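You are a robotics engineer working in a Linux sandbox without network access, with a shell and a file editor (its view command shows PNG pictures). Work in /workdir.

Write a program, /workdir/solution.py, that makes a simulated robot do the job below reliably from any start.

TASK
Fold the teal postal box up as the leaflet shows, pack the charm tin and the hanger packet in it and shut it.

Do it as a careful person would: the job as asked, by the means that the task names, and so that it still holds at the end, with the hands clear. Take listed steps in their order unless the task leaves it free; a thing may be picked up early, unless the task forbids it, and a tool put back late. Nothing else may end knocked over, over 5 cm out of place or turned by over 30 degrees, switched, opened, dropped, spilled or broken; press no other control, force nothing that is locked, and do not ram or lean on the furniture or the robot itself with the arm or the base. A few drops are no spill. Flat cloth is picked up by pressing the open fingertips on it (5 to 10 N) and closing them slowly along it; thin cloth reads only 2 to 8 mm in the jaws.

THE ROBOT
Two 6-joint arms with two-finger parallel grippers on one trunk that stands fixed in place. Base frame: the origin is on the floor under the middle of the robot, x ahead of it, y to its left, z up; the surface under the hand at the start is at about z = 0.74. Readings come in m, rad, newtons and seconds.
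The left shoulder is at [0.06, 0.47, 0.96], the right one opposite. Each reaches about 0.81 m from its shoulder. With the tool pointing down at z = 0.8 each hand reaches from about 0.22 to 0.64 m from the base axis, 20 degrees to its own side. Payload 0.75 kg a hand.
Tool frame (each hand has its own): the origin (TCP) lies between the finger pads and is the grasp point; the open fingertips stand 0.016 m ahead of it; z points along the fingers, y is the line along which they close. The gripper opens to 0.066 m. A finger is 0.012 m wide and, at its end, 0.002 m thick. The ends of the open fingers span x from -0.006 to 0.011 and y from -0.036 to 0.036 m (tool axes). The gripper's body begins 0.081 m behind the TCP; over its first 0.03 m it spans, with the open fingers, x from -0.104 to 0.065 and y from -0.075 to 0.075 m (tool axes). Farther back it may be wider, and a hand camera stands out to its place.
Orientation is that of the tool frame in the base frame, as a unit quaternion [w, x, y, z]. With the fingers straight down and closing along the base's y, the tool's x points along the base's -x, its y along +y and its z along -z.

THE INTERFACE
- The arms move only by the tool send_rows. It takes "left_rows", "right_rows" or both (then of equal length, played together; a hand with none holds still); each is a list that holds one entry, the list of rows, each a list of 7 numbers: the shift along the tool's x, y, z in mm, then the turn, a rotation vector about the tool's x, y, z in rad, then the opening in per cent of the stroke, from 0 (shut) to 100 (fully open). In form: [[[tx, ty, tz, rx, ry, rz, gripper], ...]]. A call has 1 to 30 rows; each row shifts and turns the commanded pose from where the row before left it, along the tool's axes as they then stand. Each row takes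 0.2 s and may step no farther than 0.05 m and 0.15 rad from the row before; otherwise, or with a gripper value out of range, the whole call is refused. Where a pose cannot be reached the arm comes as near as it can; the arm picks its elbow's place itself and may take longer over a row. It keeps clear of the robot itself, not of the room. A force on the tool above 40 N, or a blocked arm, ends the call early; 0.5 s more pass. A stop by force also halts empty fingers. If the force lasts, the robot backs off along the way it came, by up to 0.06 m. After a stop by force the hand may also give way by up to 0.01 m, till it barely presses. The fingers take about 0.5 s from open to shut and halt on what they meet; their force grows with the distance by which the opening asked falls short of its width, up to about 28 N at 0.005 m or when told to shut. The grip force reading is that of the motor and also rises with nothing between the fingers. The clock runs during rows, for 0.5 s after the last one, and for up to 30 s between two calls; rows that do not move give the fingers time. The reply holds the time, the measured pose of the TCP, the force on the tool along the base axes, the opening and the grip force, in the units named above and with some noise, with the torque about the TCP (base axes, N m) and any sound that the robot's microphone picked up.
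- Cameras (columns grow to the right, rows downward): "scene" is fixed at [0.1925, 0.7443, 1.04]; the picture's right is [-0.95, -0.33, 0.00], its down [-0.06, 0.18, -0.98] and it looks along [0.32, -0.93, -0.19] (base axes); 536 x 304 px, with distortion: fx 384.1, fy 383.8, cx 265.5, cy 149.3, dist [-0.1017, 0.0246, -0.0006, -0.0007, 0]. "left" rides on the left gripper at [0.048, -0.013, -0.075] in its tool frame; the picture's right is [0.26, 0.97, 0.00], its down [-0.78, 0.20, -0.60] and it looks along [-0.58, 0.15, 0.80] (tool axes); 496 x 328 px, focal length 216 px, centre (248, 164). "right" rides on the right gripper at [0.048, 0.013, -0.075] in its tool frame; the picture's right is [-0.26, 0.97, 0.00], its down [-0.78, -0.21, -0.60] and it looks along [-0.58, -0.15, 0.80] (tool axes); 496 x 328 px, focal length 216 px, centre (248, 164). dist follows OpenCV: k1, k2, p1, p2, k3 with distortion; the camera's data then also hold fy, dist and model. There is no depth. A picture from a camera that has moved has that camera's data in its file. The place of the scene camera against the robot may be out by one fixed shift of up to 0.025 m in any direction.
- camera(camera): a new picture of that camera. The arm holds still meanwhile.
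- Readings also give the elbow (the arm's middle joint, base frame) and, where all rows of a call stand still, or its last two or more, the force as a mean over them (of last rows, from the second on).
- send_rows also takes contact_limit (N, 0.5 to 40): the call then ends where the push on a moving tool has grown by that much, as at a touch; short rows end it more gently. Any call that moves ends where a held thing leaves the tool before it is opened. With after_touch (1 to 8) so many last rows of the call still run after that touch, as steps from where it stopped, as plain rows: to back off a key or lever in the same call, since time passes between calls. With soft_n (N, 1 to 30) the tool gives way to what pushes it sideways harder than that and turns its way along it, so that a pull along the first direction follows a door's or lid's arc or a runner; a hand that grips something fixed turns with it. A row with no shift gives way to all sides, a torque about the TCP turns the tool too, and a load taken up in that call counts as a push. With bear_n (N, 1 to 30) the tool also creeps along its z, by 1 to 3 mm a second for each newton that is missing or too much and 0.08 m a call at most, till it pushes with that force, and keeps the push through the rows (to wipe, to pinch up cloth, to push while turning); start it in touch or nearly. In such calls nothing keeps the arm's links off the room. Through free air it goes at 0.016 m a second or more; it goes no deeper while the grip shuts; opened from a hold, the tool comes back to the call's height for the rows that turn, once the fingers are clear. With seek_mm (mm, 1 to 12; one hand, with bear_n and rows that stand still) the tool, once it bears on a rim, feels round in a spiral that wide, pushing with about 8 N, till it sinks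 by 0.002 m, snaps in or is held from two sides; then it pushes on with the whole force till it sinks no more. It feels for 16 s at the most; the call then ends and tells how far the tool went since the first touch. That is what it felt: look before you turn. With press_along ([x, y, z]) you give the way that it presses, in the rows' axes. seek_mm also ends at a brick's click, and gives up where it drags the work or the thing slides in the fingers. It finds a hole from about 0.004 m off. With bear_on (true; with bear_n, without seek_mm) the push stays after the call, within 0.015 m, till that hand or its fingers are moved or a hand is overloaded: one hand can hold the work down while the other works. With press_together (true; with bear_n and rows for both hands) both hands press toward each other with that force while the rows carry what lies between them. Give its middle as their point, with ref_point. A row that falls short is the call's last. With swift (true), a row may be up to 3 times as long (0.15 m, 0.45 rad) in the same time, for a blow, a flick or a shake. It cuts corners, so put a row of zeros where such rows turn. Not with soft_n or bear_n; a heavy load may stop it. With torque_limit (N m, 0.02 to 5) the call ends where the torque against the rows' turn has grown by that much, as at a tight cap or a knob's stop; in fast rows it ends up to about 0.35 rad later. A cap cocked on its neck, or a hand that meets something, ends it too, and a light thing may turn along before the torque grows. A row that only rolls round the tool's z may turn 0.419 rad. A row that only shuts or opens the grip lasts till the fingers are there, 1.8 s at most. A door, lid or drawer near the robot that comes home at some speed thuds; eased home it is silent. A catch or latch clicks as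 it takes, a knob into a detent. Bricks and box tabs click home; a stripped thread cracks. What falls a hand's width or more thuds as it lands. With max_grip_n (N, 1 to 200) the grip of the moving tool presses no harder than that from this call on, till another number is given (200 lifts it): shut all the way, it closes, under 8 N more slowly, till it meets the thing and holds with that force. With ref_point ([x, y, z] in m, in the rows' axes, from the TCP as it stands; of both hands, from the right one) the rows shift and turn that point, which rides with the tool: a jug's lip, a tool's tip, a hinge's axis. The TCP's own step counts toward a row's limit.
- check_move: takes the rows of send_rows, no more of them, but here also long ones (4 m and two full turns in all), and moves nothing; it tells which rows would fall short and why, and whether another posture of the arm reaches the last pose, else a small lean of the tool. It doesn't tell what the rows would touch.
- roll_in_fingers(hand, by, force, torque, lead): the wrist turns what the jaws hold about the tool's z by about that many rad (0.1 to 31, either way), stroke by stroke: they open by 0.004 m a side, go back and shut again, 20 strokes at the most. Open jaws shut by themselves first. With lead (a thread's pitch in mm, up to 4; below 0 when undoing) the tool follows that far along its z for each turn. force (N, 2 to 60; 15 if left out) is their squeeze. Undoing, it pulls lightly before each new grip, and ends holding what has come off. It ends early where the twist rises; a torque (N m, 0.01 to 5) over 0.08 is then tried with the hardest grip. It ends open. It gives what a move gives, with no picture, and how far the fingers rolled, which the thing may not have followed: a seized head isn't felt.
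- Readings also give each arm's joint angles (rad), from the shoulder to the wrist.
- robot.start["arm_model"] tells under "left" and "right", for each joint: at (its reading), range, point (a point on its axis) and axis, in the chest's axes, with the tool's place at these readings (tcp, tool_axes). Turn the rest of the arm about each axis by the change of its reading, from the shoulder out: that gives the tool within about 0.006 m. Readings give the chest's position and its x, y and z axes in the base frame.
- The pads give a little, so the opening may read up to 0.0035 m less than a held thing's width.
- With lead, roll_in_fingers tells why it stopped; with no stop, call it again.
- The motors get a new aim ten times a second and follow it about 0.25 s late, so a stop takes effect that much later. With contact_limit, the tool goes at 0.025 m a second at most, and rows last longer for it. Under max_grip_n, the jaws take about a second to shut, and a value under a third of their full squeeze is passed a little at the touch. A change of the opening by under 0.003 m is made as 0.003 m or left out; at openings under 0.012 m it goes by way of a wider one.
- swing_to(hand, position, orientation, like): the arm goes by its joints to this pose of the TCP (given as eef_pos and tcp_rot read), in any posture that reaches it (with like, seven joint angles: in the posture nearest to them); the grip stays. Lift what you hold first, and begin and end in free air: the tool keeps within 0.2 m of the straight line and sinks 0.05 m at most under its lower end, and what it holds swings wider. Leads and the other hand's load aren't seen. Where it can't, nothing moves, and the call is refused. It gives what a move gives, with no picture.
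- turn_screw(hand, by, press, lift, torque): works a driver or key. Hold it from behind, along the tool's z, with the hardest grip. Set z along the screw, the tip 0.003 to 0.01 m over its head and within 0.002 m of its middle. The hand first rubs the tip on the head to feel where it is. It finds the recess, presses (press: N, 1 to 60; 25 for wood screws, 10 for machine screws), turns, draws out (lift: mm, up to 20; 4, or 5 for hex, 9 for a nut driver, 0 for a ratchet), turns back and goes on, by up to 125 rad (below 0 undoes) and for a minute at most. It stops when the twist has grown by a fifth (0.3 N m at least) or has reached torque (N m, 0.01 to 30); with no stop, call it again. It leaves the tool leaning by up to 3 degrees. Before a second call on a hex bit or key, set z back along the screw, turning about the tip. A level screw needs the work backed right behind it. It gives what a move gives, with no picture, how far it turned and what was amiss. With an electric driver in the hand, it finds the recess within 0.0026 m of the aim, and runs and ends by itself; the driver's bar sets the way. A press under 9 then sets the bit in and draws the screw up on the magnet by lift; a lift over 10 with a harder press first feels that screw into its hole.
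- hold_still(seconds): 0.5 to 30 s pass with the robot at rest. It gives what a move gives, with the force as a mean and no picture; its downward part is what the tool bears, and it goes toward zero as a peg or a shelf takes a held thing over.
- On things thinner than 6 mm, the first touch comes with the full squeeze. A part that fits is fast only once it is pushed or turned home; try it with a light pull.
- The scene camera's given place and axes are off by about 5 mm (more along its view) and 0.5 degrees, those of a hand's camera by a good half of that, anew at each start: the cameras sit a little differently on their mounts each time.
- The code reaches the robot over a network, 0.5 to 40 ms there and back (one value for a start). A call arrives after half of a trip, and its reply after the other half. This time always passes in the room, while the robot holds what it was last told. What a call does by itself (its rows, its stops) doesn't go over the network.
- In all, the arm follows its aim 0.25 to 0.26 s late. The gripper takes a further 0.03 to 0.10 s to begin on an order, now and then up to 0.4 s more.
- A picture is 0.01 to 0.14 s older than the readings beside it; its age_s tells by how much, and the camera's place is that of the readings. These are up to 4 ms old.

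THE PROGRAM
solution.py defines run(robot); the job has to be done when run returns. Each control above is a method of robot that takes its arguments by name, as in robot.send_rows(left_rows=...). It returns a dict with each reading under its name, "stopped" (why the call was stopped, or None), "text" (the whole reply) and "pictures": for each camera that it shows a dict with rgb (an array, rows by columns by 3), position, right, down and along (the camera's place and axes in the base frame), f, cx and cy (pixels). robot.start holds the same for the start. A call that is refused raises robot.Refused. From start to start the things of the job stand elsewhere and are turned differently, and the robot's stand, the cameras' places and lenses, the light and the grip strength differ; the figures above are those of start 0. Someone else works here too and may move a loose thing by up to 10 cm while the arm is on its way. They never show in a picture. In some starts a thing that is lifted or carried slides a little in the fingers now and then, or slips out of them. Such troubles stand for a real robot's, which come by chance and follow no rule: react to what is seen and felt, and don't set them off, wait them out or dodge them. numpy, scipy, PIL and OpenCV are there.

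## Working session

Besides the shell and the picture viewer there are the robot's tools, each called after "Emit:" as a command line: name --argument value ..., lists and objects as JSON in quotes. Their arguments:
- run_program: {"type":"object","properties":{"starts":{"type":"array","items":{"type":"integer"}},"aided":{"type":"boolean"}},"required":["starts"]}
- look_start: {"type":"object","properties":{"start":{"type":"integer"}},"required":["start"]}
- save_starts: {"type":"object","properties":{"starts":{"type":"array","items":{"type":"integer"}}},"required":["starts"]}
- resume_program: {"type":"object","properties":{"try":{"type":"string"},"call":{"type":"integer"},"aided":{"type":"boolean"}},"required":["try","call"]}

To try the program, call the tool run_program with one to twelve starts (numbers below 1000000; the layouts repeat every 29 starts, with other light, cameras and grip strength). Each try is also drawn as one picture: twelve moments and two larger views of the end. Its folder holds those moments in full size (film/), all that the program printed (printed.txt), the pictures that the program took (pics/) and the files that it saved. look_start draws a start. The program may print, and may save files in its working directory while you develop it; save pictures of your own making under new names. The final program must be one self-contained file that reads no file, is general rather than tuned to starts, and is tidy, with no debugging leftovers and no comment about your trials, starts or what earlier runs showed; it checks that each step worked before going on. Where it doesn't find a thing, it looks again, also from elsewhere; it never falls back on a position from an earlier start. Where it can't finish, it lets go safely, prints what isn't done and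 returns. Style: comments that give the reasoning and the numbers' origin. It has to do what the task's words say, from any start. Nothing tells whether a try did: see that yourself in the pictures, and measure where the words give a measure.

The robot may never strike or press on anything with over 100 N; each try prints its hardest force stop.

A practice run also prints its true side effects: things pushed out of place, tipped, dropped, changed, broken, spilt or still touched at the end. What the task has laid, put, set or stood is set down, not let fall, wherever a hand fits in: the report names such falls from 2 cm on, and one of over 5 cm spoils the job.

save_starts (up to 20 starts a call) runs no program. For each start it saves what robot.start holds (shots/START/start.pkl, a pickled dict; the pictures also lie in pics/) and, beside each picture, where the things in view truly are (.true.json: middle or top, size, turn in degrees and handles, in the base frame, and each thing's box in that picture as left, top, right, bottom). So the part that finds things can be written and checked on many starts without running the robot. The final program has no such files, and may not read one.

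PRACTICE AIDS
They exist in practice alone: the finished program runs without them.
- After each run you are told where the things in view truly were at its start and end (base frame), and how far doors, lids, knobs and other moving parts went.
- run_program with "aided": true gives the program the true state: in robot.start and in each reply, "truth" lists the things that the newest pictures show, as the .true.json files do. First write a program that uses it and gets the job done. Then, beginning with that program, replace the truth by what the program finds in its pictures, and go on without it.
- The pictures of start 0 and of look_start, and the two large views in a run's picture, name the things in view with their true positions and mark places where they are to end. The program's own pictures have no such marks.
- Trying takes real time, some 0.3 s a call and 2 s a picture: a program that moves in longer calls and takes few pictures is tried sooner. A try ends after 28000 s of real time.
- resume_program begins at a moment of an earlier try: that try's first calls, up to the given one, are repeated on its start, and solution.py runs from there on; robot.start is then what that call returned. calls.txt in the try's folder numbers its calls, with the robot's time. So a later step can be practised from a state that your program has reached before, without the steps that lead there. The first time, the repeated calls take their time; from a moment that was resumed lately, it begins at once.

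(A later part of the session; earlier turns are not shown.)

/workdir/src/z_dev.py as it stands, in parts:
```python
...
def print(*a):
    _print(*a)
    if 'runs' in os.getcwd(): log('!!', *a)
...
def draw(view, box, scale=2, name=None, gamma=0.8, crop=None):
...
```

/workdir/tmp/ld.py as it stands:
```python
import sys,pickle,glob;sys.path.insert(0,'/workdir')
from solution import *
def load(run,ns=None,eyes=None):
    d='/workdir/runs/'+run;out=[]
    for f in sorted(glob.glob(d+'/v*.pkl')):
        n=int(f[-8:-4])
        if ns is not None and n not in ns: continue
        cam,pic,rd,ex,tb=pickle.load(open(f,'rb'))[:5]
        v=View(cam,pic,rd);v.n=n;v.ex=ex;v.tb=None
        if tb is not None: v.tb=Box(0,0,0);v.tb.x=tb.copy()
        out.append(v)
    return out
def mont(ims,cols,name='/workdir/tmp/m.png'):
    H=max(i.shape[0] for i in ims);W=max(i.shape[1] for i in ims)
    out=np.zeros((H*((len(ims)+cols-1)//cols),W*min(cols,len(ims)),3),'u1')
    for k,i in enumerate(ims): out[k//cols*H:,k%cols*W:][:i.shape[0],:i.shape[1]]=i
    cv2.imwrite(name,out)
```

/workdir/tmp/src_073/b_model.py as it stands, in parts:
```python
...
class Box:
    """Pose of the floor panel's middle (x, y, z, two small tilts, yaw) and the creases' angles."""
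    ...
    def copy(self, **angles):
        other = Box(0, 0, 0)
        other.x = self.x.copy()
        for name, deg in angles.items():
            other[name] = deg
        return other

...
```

View /workdir/tmp/m.png

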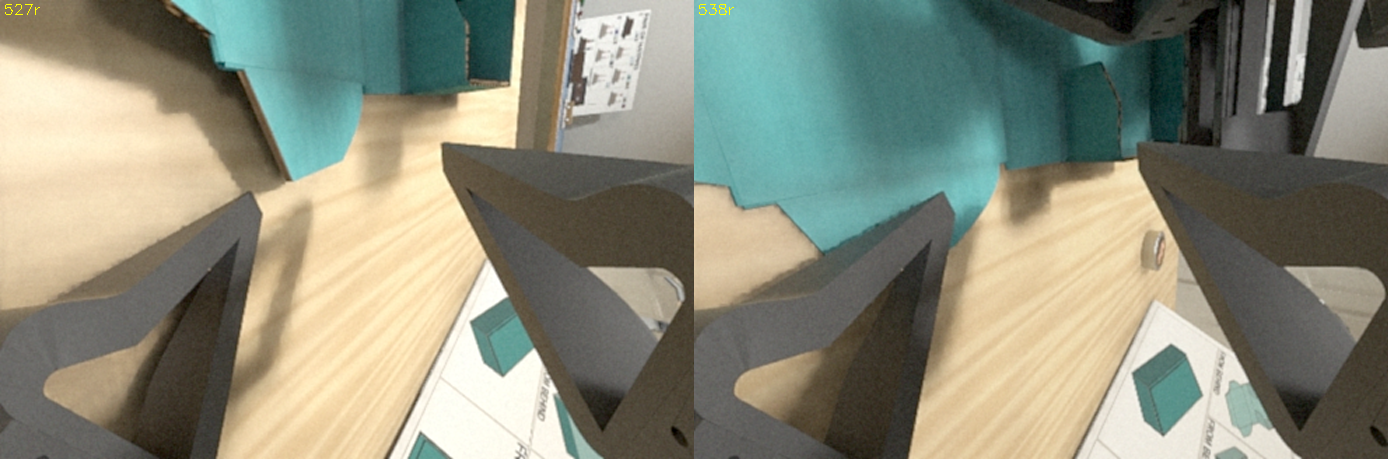

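```bash
cd /workdir; for s in 7 21; do echo "## $s"; grep -A9 "== folding the flap" runs/074_start$s/log.txt | grep -v "^--" | grep -v "  fit" | head -19 | cut -c1-150; done; for s in 7 16; do tail -7 runs/074_start$s/log.txt | cut -c1-200; done; grep -B8 -A3 "slipped" runs/074_start21/log.txt | cut -c1-150
```

```text
## 7
== folding the flap #567
  chose (20, -1) 0.019
  chose ((-28, 142), 35, 15, 90) 0.003
under  #575 L [ 28.4 195.3  28. ] e[ 0.4 -0.5  0.1] F[-1  1  1] 
held   #581 F [-28.6 139.    4.3] e[-0.6 -3.  -0.2] F[  4   7 -31] L [ 29.3 195.3  27.2] e[ 1.3 -0.5 -0.7] F[-2  2  3] 
leaf   #602 F [-28.7 137.4   4.4] e[-0.7 -4.6 -0.2] F[  6  10 -33] L [ 26.1 164.5  33.6] e[-1.9 -3.1  1. ] F[ 0  0 -1] 
  inspect #614 (0.399 0.068 178) flap=16 
== folding the flap #614
  chose (20, -1) 0.019
  chose ((-28, 142), 35, 15, 90) 0.003
under  #622 L [ 27.6 195.3  29. ] e[-0.4 -0.5  1.2] F[ 1 -1 -2] 
held   #628 F [-28.5 140.5   4.4] e[-0.5 -1.5 -0.1] F[  2   4 -29] L [ 28.7 194.6  29. ] e[ 0.7 -1.2  1.2] F[0 1 0] 
leaf   #658 F [-28.5 138.8   4.4] e[-0.5 -3.2 -0.2] F[  4   7 -32] L [ 30.8 167.9  33.8] e[2.8 0.4 1.3] F[-1 -3 -2] 
  inspect #670 (0.395 0.074 -180) flap=60 
== folding the back wall #670
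  chose -1 0.027
## 21
== folding the flap #807
== sliding the box into reach #807
  chose (('front', (0, -76, 3.3)), 0, 'right', -1) 0.023
  inspect #825 (0.382 -0.060 0) 
  chose (20, -1) 0.019
  chose ((-28, 142), 35, 15, 90) 0.003
under  #834 L [ 28.3 198.3  27.1] e[ 0.3  2.5 -0.7] F[ 1 -2 -1] 
held   #840 L [ 29.5 196.7  27. ] e[ 1.5  0.9 -0.9] F[-1  1  2] F [-26.1 137.5   4.5] e[ 1.9 -4.5  0. ] F[  3   8 -32] 
leaf   #884 L [ 33.6 180.1  24.5] e[ 5.6 12.6 -8.2] F[-4 -2  8] F [-25.7 136.1   4.6] e[ 2.3 -5.9  0.2] F[  4  11 -34] 
== folding the flap #896
== sliding the box into reach #896
  chose (('front', (0, -76, 3.3)), 0, 'right', -1) 0.023
  inspect #913 (0.381 -0.058 0) 
  chose (20, -1) 0.019
  chose ((-28, 142), 35, 15, 90) 0.002
under  #922 L [ 29.7 198.5  27.2] e[ 1.7  2.7 -0.7] F[ 0 -2  0] 
held   #928 L [ 30.2 196.9  27.2] e[ 2.2  1.1 -0.7] F[-2  1  2] F [-28.9 139.8   4.6] e[-0.9 -2.2  0.2] F[  3   6 -31] 
leaf   #971 L [ 33.4 176.1  27.5] e[ 5.4  8.6 -5.1] F[-4  0  6] F [-28.9 138.4   4.7] e[-0.9 -3.6  0.3] F[  4  10 -33] 
  chose (((-1.5666666666666667), 'right', 22, (180.0), (30.0), 0), (array([ 0.3, -0.2,  0.7]), array([0.3, 0.1, 0.7]))) 0.007
  hanger packet #734 0.73 [ 531.5 -241.5] 0 err [6.5 2.5] 179 z0.748
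at     #738 L [129.8 326.    5.3] e[-1.3  1.2  0.3] F[ 4 -2 -4] 
got 35.1#739 L [130.8 324.8   5.1] e[-0.3  0.   0.1] F[ 1  0 -1] 
put    #746 L [30.4 -0.   6.9] e[-0.6 -1.5  0.1] F[-1  2  1] 
  hanger packet #750 0.95 [424.7  81.7] 30 err [2.7 2.7] 30 z0.751
  #752 ['stopped in row 12 (right hand): the force on the tool passed its limit at 40 N (the readings are from after the stop) (hand on the other arm); the com']
  chose ((-2.4, 'left', -12, 330, 0, 0), (array([0.3, 0.3, 0.7]), array([ 0.3, -0.1,  0.7]))) 0.007
  charm tin #702 0.89 [521.5 240. ] 0 err [ 8.5 -2. ] 84 z0.748
at     #707 L [109.6 324.8   5.1] e[-1.6  0.8  0.1] F[ 3 -1 -3] 
got 48.6#708 L [110.9 324.2   4.7] e[-0.3  0.2 -0.3] F[0 0 0] 
put    #715 L [-26.6   5.2   7. ] e[4.4 3.7 0.2] F[ 0 -2 -1] 
  charm tin #719 0.96 [363.6 -69.8] 0 err [ 7.6 -1.8] 85 z0.751
  #721 ['stopped in row 3 (left hand): the force on the tool passed its limit at 40 N (the readings are from after the stop) (hand on the other arm); the comma']
  chose ((-10, 30), 35, 0, 180) 0.004
rocked #221 L [  0.9 140.2   7.2] e[0.9 0.2 0.6] F[  0   0 -15] F [-95.7 -17.4  15. ] e[ 0.8 -2.4 -2.3] F[-1  0  2] 
under  #223 F [-78.8 -16.2  15.1] e[ 0.6 -1.1 -2.2] F[-2 -2  3] 
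let go #226 F [-79.3 -16.4  15.7] e[ 0.1 -1.3 -1.7] F[0 0 1] 
down   #229 L [-7.  27.9  6.5] e[ 3.  -2.1  4.7] F[-1  0 -3] F [-81.8 -15.4  15.9] e[-2.4 -0.4 -1.5] F[1 1 0] 
held   #230 L [-6.1 27.7  6.3] e[ 3.9 -2.3  4.5] F[ -2   2 -21] F [-81.8 -15.4  16.2] e[-2.4 -0.4 -1.2] F[1 1 0] 
loaded #231 F [-80.6 -15.5  16.8] e[-1.2 -0.5 -0.6] F[ 7  1 -1] 
lifted #232 F [-51.4 -25.9  30. ] e[ 22.2 -10.4  -0.5] F[-6 -5  7] 
!! folding a side: the finger has slipped off the card's edge
  fit [ 5.8 -1. ] -0.4 m0.68
  inspect #241 (0.413 0.009 1) sideL=0 
== folding a side #241
```

```bash
cd /workdir/tmp; cat > t2.py <<'E'
from ld import *
def entries(run,f='looks.pkl'):
    out=[];f=open('/workdir/runs/%s/%s'%(run,f),'rb')
    while 1:
        try: out.append(pickle.load(f))
        except EOFError: return out
def B(x):
    b=Box(0,0,0);b.x=x.copy();return b
if __name__=='__main__':
    for i,(ns,p,t) in enumerate(entries('074_start16')): print(i,ns[-1],str(B(t))[:130])
E
python3 t2.py
```

```text
0 72 (0.4290 -0.0330 -19.0) 
1 101 (0.3360 0.0060 -2.0) 
2 128 (0.3330 -0.0010 -3.0) lid=14
3 164 (0.3310 0.0020 -2.0) lid=13 sideR=95 fearR=-38 bearR=-41
4 182 (0.4110 0.0000 0.0) lid=13 sideR=94 fearR=-38 bearR=-41
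5 215 (0.4160 0.0010 0.0) lid=13 sideR=94 fearR=-38 bearR=-41 sideL=95 fearL=-42 bearL=-42
6 232 (0.3750 0.0020 0.0) lid=13 sideR=93 fearR=-38 bearR=-41 sideL=95 fearL=-42 bearL=-42
7 260 (0.3720 0.0060 0.0) lid=13 sideR=89 fearR=89 bearR=-41 sideL=95 fearL=-42 bearL=-42
8 286 (0.3670 0.0130 0.0) lid=14 sideR=89 fearR=89 bearR=-41 sideL=89 fearL=90 bearL=-42
9 314 (0.3640 0.0070 0.0) lid=14 sideR=89 fearR=89 bearR=89 sideL=89 fearL=90 bearL=-42
10 330 (0.3750 0.0010 0.0) lid=14 sideR=89 fearR=89 bearR=89 sideL=89 fearL=90 bearL=-42
11 357 (0.3700 -0.0030 0.0) lid=14 sideR=89 fearR=89 bearR=89 sideL=88 fearL=90 bearL=88
12 387 (0.3670 0.0050 -1.0) front=51 lid=13 sideR=89 fearR=89 bearR=89 sideL=88 fearL=90 bearL=88
13 424 (0.3650 0.0140 -2.0) front=53 top=57 inner=39 lid=14 sideR=91 fearR=89 bearR=88 sideL=91 fearL=89 bearL=88
14 472 (0.3730 0.0170 -2.0) front=89 top=79 inner=99 lid=15 sideR=91 fearR=90 bearR=88 sideL=91 fearL=90 bearL=88
15 491 (0.3590 -0.0590 0.0) front=89 top=79 inner=99 lid=14 sideR=91 fearR=90 bearR=88 sideL=91 fearL=90 bearL=88
16 543 (0.3550 -0.0640 -1.0) front=89 top=79 inner=99 lid=13 sideR=91 fearR=90 bearR=88 wingR=103 sideL=91 fearL=90 bearL=88
17 561 (0.3930 -0.0590 0.0) front=89 top=79 inner=100 lid=13 sideR=91 fearR=90 bearR=88 wingR=103 sideL=91 fearL=90 bearL=88
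18 612 (0.3950 -0.0650 1.0) front=89 top=79 inner=100 lid=13 sideR=91 fearR=90 bearR=88 wingR=103 sideL=91 fearL=90 bearL=88 wingL=103
19 664 (0.3880 -0.0690 -3.0) front=89 top=79 inner=100 lid=12 flap=60 sideR=91 fearR=90 bearR=88 wingR=103 sideL=91 fearL=90 bearL=88 win
20 699 (0.3850 -0.0740 -3.0) front=89 top=79 inner=100 back=17 lid=27 flap=60 sideR=91 fearR=90 bearR=88 wingR=103 sideL=91 fearL=90 bear
```

```bash
cd /workdir/tmp; python3 - <<'E'
from t2 import *
e=entries('074_start16')
ims=[]
for i in (8,19):
    vs=load('074_start16',e[i][0])
    ims+=[draw(v,None,1.5,gamma=0.9) for v in (vs[0],vs[3])]
ims.append(draw(vs[4],None,1.38));vs=load('074_start16',e[8][0]);ims.append(draw(vs[4],None,1.38))
mont(ims,2)
E
```

```text
(no output)
```

View /workdir/tmp/m.png

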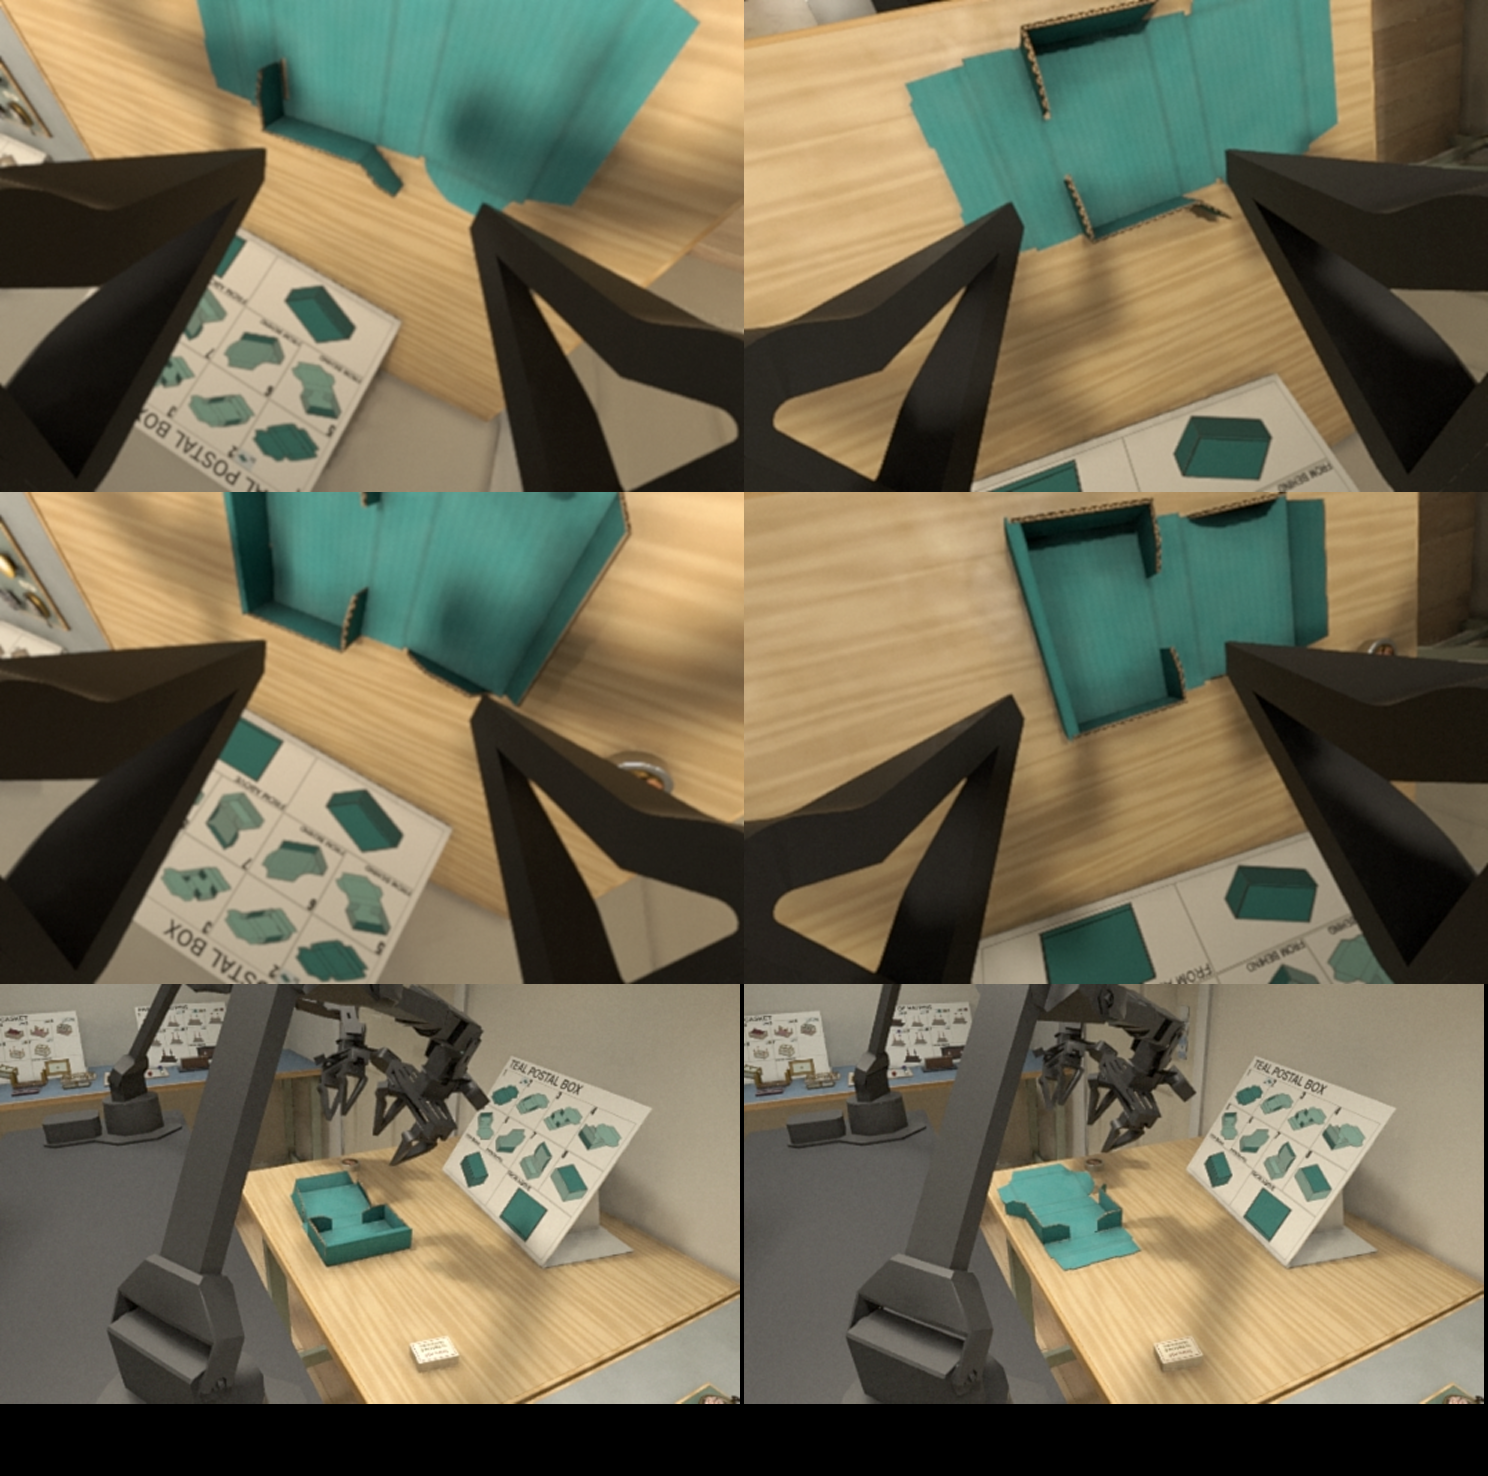

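```bash
cd /workdir/tmp; head -c 1800 half.txt; ls ../runs/*/looks.pkl | wc -l; ls ../runs/*/looks.pkl | tr '\n' ' ' | sed 's/..\/runs\///g;s/\/looks.pkl//g'; grep -h surveyed ../runs/07[34]*/log.txt | cut -c1-200
```

```text
[(0,-136),(25,-136),(26,-139),(58,-139),(59,-136),(71,-136),(74,-100),(74,-93.2),(77.5,-93.2),(77.5,-51),(79.3,-51),(79.3,-100),(104,-100),(113.8,-81),(113.8,-51),(115.5,-51),(115.5,51),(113.8,51),(113.8,78),(104,97),(79.3,97),(79.3,51),(76.5,51),(76.5,93),(72,93),(72,97),(80,101.5),(89.5,109.5),(103.8,133),(103.8,171.3),(72,185),(72,191),(66.7,191),(55.5,221.3),(0,221.3)]
22
062_start10 063_start10 064_start10 065_start10 066_start10 069_start10 070_start10 071_start10 073_start10 074_start0 074_start16 074_start21 074_start7 075_start7 076_start7 077_start7 078_start7 079_start7 080_start7 081_start7 082_start7 083_start0 surveyed (0.4599 -0.0335 106.4)  0.92 | true (0.4570 -0.0300 107.0)  [9, 8, 9, 9, 9, 9, 9, 9, 9, 9, 9, 8, 7, 9, 8, 9, 9, 9, 8, 9, 9, 9, 9, 8, 7]
surveyed (0.4372 -0.0352 340.9)  0.95 | true (0.4290 -0.0330 -19.0)  [9, 9, 9, 9, 9, 9, 9, 9, 9, 9, 9, 9, 9, 8, 9, 9, 9, 9, 9, 9, 9, 9, 9, 9, 9]
surveyed (0.3852 0.1382 300.3)  0.94 | true (0.3770 0.1380 -59.0)  [9, 7, 9, 9, 9, 9, 9, 9, 9, 8, 9, 9, 9, 8, 9, 9, 9, 9, 9, 9, 8, 9, 9, 9, 9]
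surveyed (0.3720 -0.0008 222.6)  0.95 | true (0.3670 -0.0030 -138.0)  [9, 9, 9, 9, 9, 10, 10, 10, 9, 8, 10, 9, 9, 10, 9, 9, 9, 8, 9, 9, 9, 9, 9, 9, 9]
```

```bash
cd /workdir; ls; ls src tmp; wc -l src/*.py; cat mk.sh; cat src/b_model.py
```

```text
mk.sh
pics
runs
shots
show.py
solution.py
src
start0
tmp
src:
a_base.py
b_model.py
c_see.py
c_table.py
d_rig.py
e_room.py
f_work.py
g_fold.py
h_shift.py
i_look.py
i_pack.py
j_job.py
z_dev.py

tmp:
a.png
avg.png
b_rig0.py
cal.py
ck.py
e.py
e1.py
e2.py
e3.py
fing.py
fit0.py
fits.pkl
fk.py
fr.npy
fr.py
fr2.py
fr3.py
g_fold_077.py
gen.py
grid.py
half.txt
kin.py
ld.py
lg.py
m.png
m1.png
meth.pkl
off.py
p.py
rd.py
rect.py
sl.sh
src_060
src_073
t.py
t1.py
t2.py
t3.py
t4.py
top.py
vv.py
   111 src/a_base.py
   184 src/b_model.py
   269 src/c_see.py
   159 src/c_table.py
   244 src/d_rig.py
    43 src/e_room.py
   176 src/f_work.py
   430 src/g_fold.py
   100 src/h_shift.py
   103 src/i_look.py
   134 src/i_pack.py
    83 src/j_job.py
   141 src/z_dev.py
  2177 total
cd /workdir; cat src/[a-y]_*.py src/z_dev.py "$@" > solution.py; python3 -c "import ast;ast.parse(open('solution.py').read())"


# ---------------------------------------------------------------- the box as a chain of panels
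TABLE = 0.740
CARD = 0.0028


def _mirror(half):
    return half + [(-u, v) for u, v in half[::-1]]


def _panels():
    out = {"base": (None, (0, 0), (0, 1), _mirror([(76.5, -54.2), (76.5, 54.2)])),
           "front": ("base", (0, -54.2), (0, -1), _mirror([(77.5, -93.2), (77.5, -54.2)])),
           "top": ("front", (0, -93.2), (0, -1), _mirror([(74, -99.9), (74, -93.2)])),
           "inner": ("top", (0, -99.9), (0, -1), _mirror([(71, -137), (74, -99.9)])),
           "back": ("base", (0, 54.2), (0, 1), _mirror([(76.5, 54.2), (76.5, 93.1)])),
           "lid": ("back", (0, 93.1), (0, 1), _mirror([(72, 93.1), (72, 191.1)])),
           "flap": ("lid", (0, 191.1), (0, 1), _mirror([(66.7, 191.1), (55.5, 221.3)]))}
    for tag, s in (("R", 1), ("L", -1)):
        def own(pts):
            return [(s * u, v) for u, v in pts[::s]]
        out["side" + tag] = ("base", (s * 76.5, 0), (s, 0),
                             own([(76.5, -50.7), (115.5, -50.7), (115.5, 50.7), (76.5, 50.7)]))
        out["fear" + tag] = ("side" + tag, (s * 96.7, -50.7), (0, -1),
                             own([(79.3, -100), (104, -100), (113.8, -81), (113.8, -50.7), (79.3, -50.7)]))
        out["bear" + tag] = ("side" + tag, (s * 96.7, 50.7), (0, 1),
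                             own([(79.3, 50.7), (113.8, 50.7), (113.8, 78), (104, 97), (79.3, 97)]))
        out["wing" + tag] = ("lid", (s * 72, 142), (s, 0),
                             own([(72, 97), (80, 101.5), (89.5, 109.5), (103.8, 133), (103.8, 171.3), (72, 185)]))
    return out


class Panel:
    def __init__(self, name, parent, hinge, outward, outline):
        self.name, self.parent = name, parent
        self.hinge = vec(*hinge, 0) / 1000
        self.outward = vec(*outward, 0)
        self.axis = np.cross(self.outward, Z)
        self.corners = np.array([(u, v, 0) for u, v in outline], float) / 1000
        along = np.roll(self.corners, -1, 0) - self.corners
        self.lengths = np.linalg.norm(along, axis=1)
        self.along = along / self.lengths[:, None]
        self.normals = np.cross(self.along, Z)


PANELS = {name: Panel(name, *data) for name, data in _panels().items()}
HINGES = [name for name in PANELS if name != "base"]


def lineage(name):
    return [] if name == "base" else lineage(PANELS[name].parent) + [name]


class Box:
    """Pose of the floor panel's middle (x, y, z, two small tilts, yaw) and the creases' angles."""

    def __init__(self, x, y, yaw):
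        self.x = np.zeros(6 + len(HINGES))
        self.x[:6] = x, y, TABLE + CARD / 2, 0, 0, yaw

    def copy(self, **angles):
        other = Box(0, 0, 0)
        other.x = self.x.copy()
        for name, deg in angles.items():
            other[name] = deg
        return other

    def __getitem__(self, name):
        return np.degrees(self.x[6 + HINGES.index(name)])

    def __setitem__(self, name, deg):
        self.x[6 + HINGES.index(name)] = np.radians(deg)

    @property
    def R(self):
        return expm(vec(self.x[3], self.x[4], 0)) @ rz(self.x[5])

    def at(self, u, v, w):
        """Base-frame point from millimetres along, across and above the table."""
        return vec(self.x[0], self.x[1], TABLE) + rz(self.x[5]) @ vec(u, v, w) / 1000

    def dir(self, u, v, w):
        return rz(self.x[5]) @ unit(vec(u, v, w))

    def local(self, p):
        return (np.asarray(p) - vec(self.x[0], self.x[1], TABLE)) @ rz(self.x[5]) * 1000

    def frames(self):
        out = {"base": (self.R, self.x[:3])}
        for name, angle in zip(HINGES, self.x[6:]):
            panel = PANELS[name]
            R, t = out[panel.parent]
            turn = expm(panel.axis * angle)
            out[name] = (R @ turn, t + R @ (panel.hinge - turn @ panel.hinge))
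        return out

    def corners(self):
        return np.vstack([t + PANELS[name].corners @ R.T for name, (R, t) in self.frames().items()])

    def on(self, name, u, v, w=0):
        """Where the point (u, v) of the flat blank now is, w mm off the panel's inner face side."""
        R, t = self.frames()[name]
        return t + R @ vec(u, v, w) / 1000

    def __str__(self):
        return "(%.4f %.4f %.1f) " % (self.x[0], self.x[1], np.degrees(self.x[5])) + " ".join(
            "%s=%.0f" % (n, self[n]) for n in HINGES if abs(self[n]) > 1.5)


def _edge_samples(step=0.005):
    rows = []
    for k, panel in enumerate(PANELS.values()):
        for a, d, n, length in zip(panel.corners, panel.along, panel.normals, panel.lengths):
            count = int(length / step)
            for s in (np.arange(count) + 0.5) / max(count, 1):
                rows.append([k, *(a + d * length * s), *d, *n])
    rows = np.array(rows)
    return rows[:, 0].astype(int), rows[:, 1:4], rows[:, 4:7], rows[:, 7:10]


EDGE_PANEL, EDGE_POINT, EDGE_ALONG, EDGE_OUT = _edge_samples()
MOVES = np.array([[hinge in lineage(name) for hinge in HINGES] for name in PANELS])


def cast(frames, origin, rays, grow=0.0):
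    """Nearest panel along each ray (-1: none) and its distance in ray lengths."""
    best = np.full(len(rays), np.inf)
    which = np.full(len(rays), -1)
    for k, (name, (R, t)) in enumerate(frames.items()):
        panel = PANELS[name]
        o, d = (origin - t) @ R, rays @ R
        normals = np.vstack([panel.normals, Z, -Z])
        limits = np.r_[(panel.normals * panel.corners).sum(1) + grow, CARD / 2, CARD / 2]
        rate = d @ normals.T
        rate[np.abs(rate) < 1e-9] = 1e-9
        s = (limits - normals @ o) / rate
        enter = np.where(rate < 0, s, -np.inf).max(1)
        leave = np.where(rate > 0, s, np.inf).min(1)
        hit = (enter < leave) & (enter > 0) & (enter < best)
        best[hit], which[hit] = enter[hit], k
    return which, best


# ---------------------------------------------------------------- the fingers
def finger(width, side, back=False):
    """Corners of one finger's tapering end in the tool frame; with back, of the whole finger."""
    pts = [(x, y, 16.1) for x in (-1.4, 8.1) for y in (0.1, 2.8)]
    pts += [(x, y, -30) for x in (-17.9, 17.9) for y in (4.55, 21.3)]
    if back:
        pts += [(x, y, -52) for x in (-22, 31) for y in (4.5, 25)]
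        pts += [(x, y, -74) for x in (-20, 20) for y in (4.5, 25)]
    pts = np.array(pts) / 1000
    pts[:, 1] = side * (pts[:, 1] + width / 2)
    return pts


def cuboid(x, y, z):
    return np.array([(a, b, c) for a in x for b in y for c in z]) / 1000


HAND_BODY = [cuboid((-24, 24), (-75, 75), (-112, -74)), cuboid((-104, -20), (-30, 30), (-150, -100)),
             cuboid((20, 65), (-28, 28), (-100, -68)), cuboid((-32, 32), (-35, 35), (-230, -110))]


def skin(corners, step=0.012):
    """Points all over a block whose eight corners are listed as cuboid lists them."""
    block = corners.reshape(2, 2, 2, 3)
    counts = [int(np.linalg.norm(np.diff(block, axis=k), axis=-1).max() / step) + 2 for k in range(3)]
    s = np.stack(np.meshgrid(*(np.linspace(0, 1, n) for n in counts)), -1).reshape(-1, 3)
    s = s[((s == 0) | (s == 1)).any(1)]
    return np.einsum("ni,nj,nk,ijkc->nc", *(np.column_stack([1 - t, t]) for t in s.T), block)


BODY_SKIN = np.vstack([skin(part) for part in HAND_BODY])


@lru_cache(maxsize=None)
def _shut_finger_skin(side, step):
    return np.vstack([skin(finger(0, side, True)[k:k + 8], step if k == 0 else 0.008) for k in (0, 4, 8)])


def finger_skin(width, sides=(-1, 1), step=0.006):
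    return np.vstack([_shut_finger_skin(s, step) + Y * s * width / 2 for s in sides])
```

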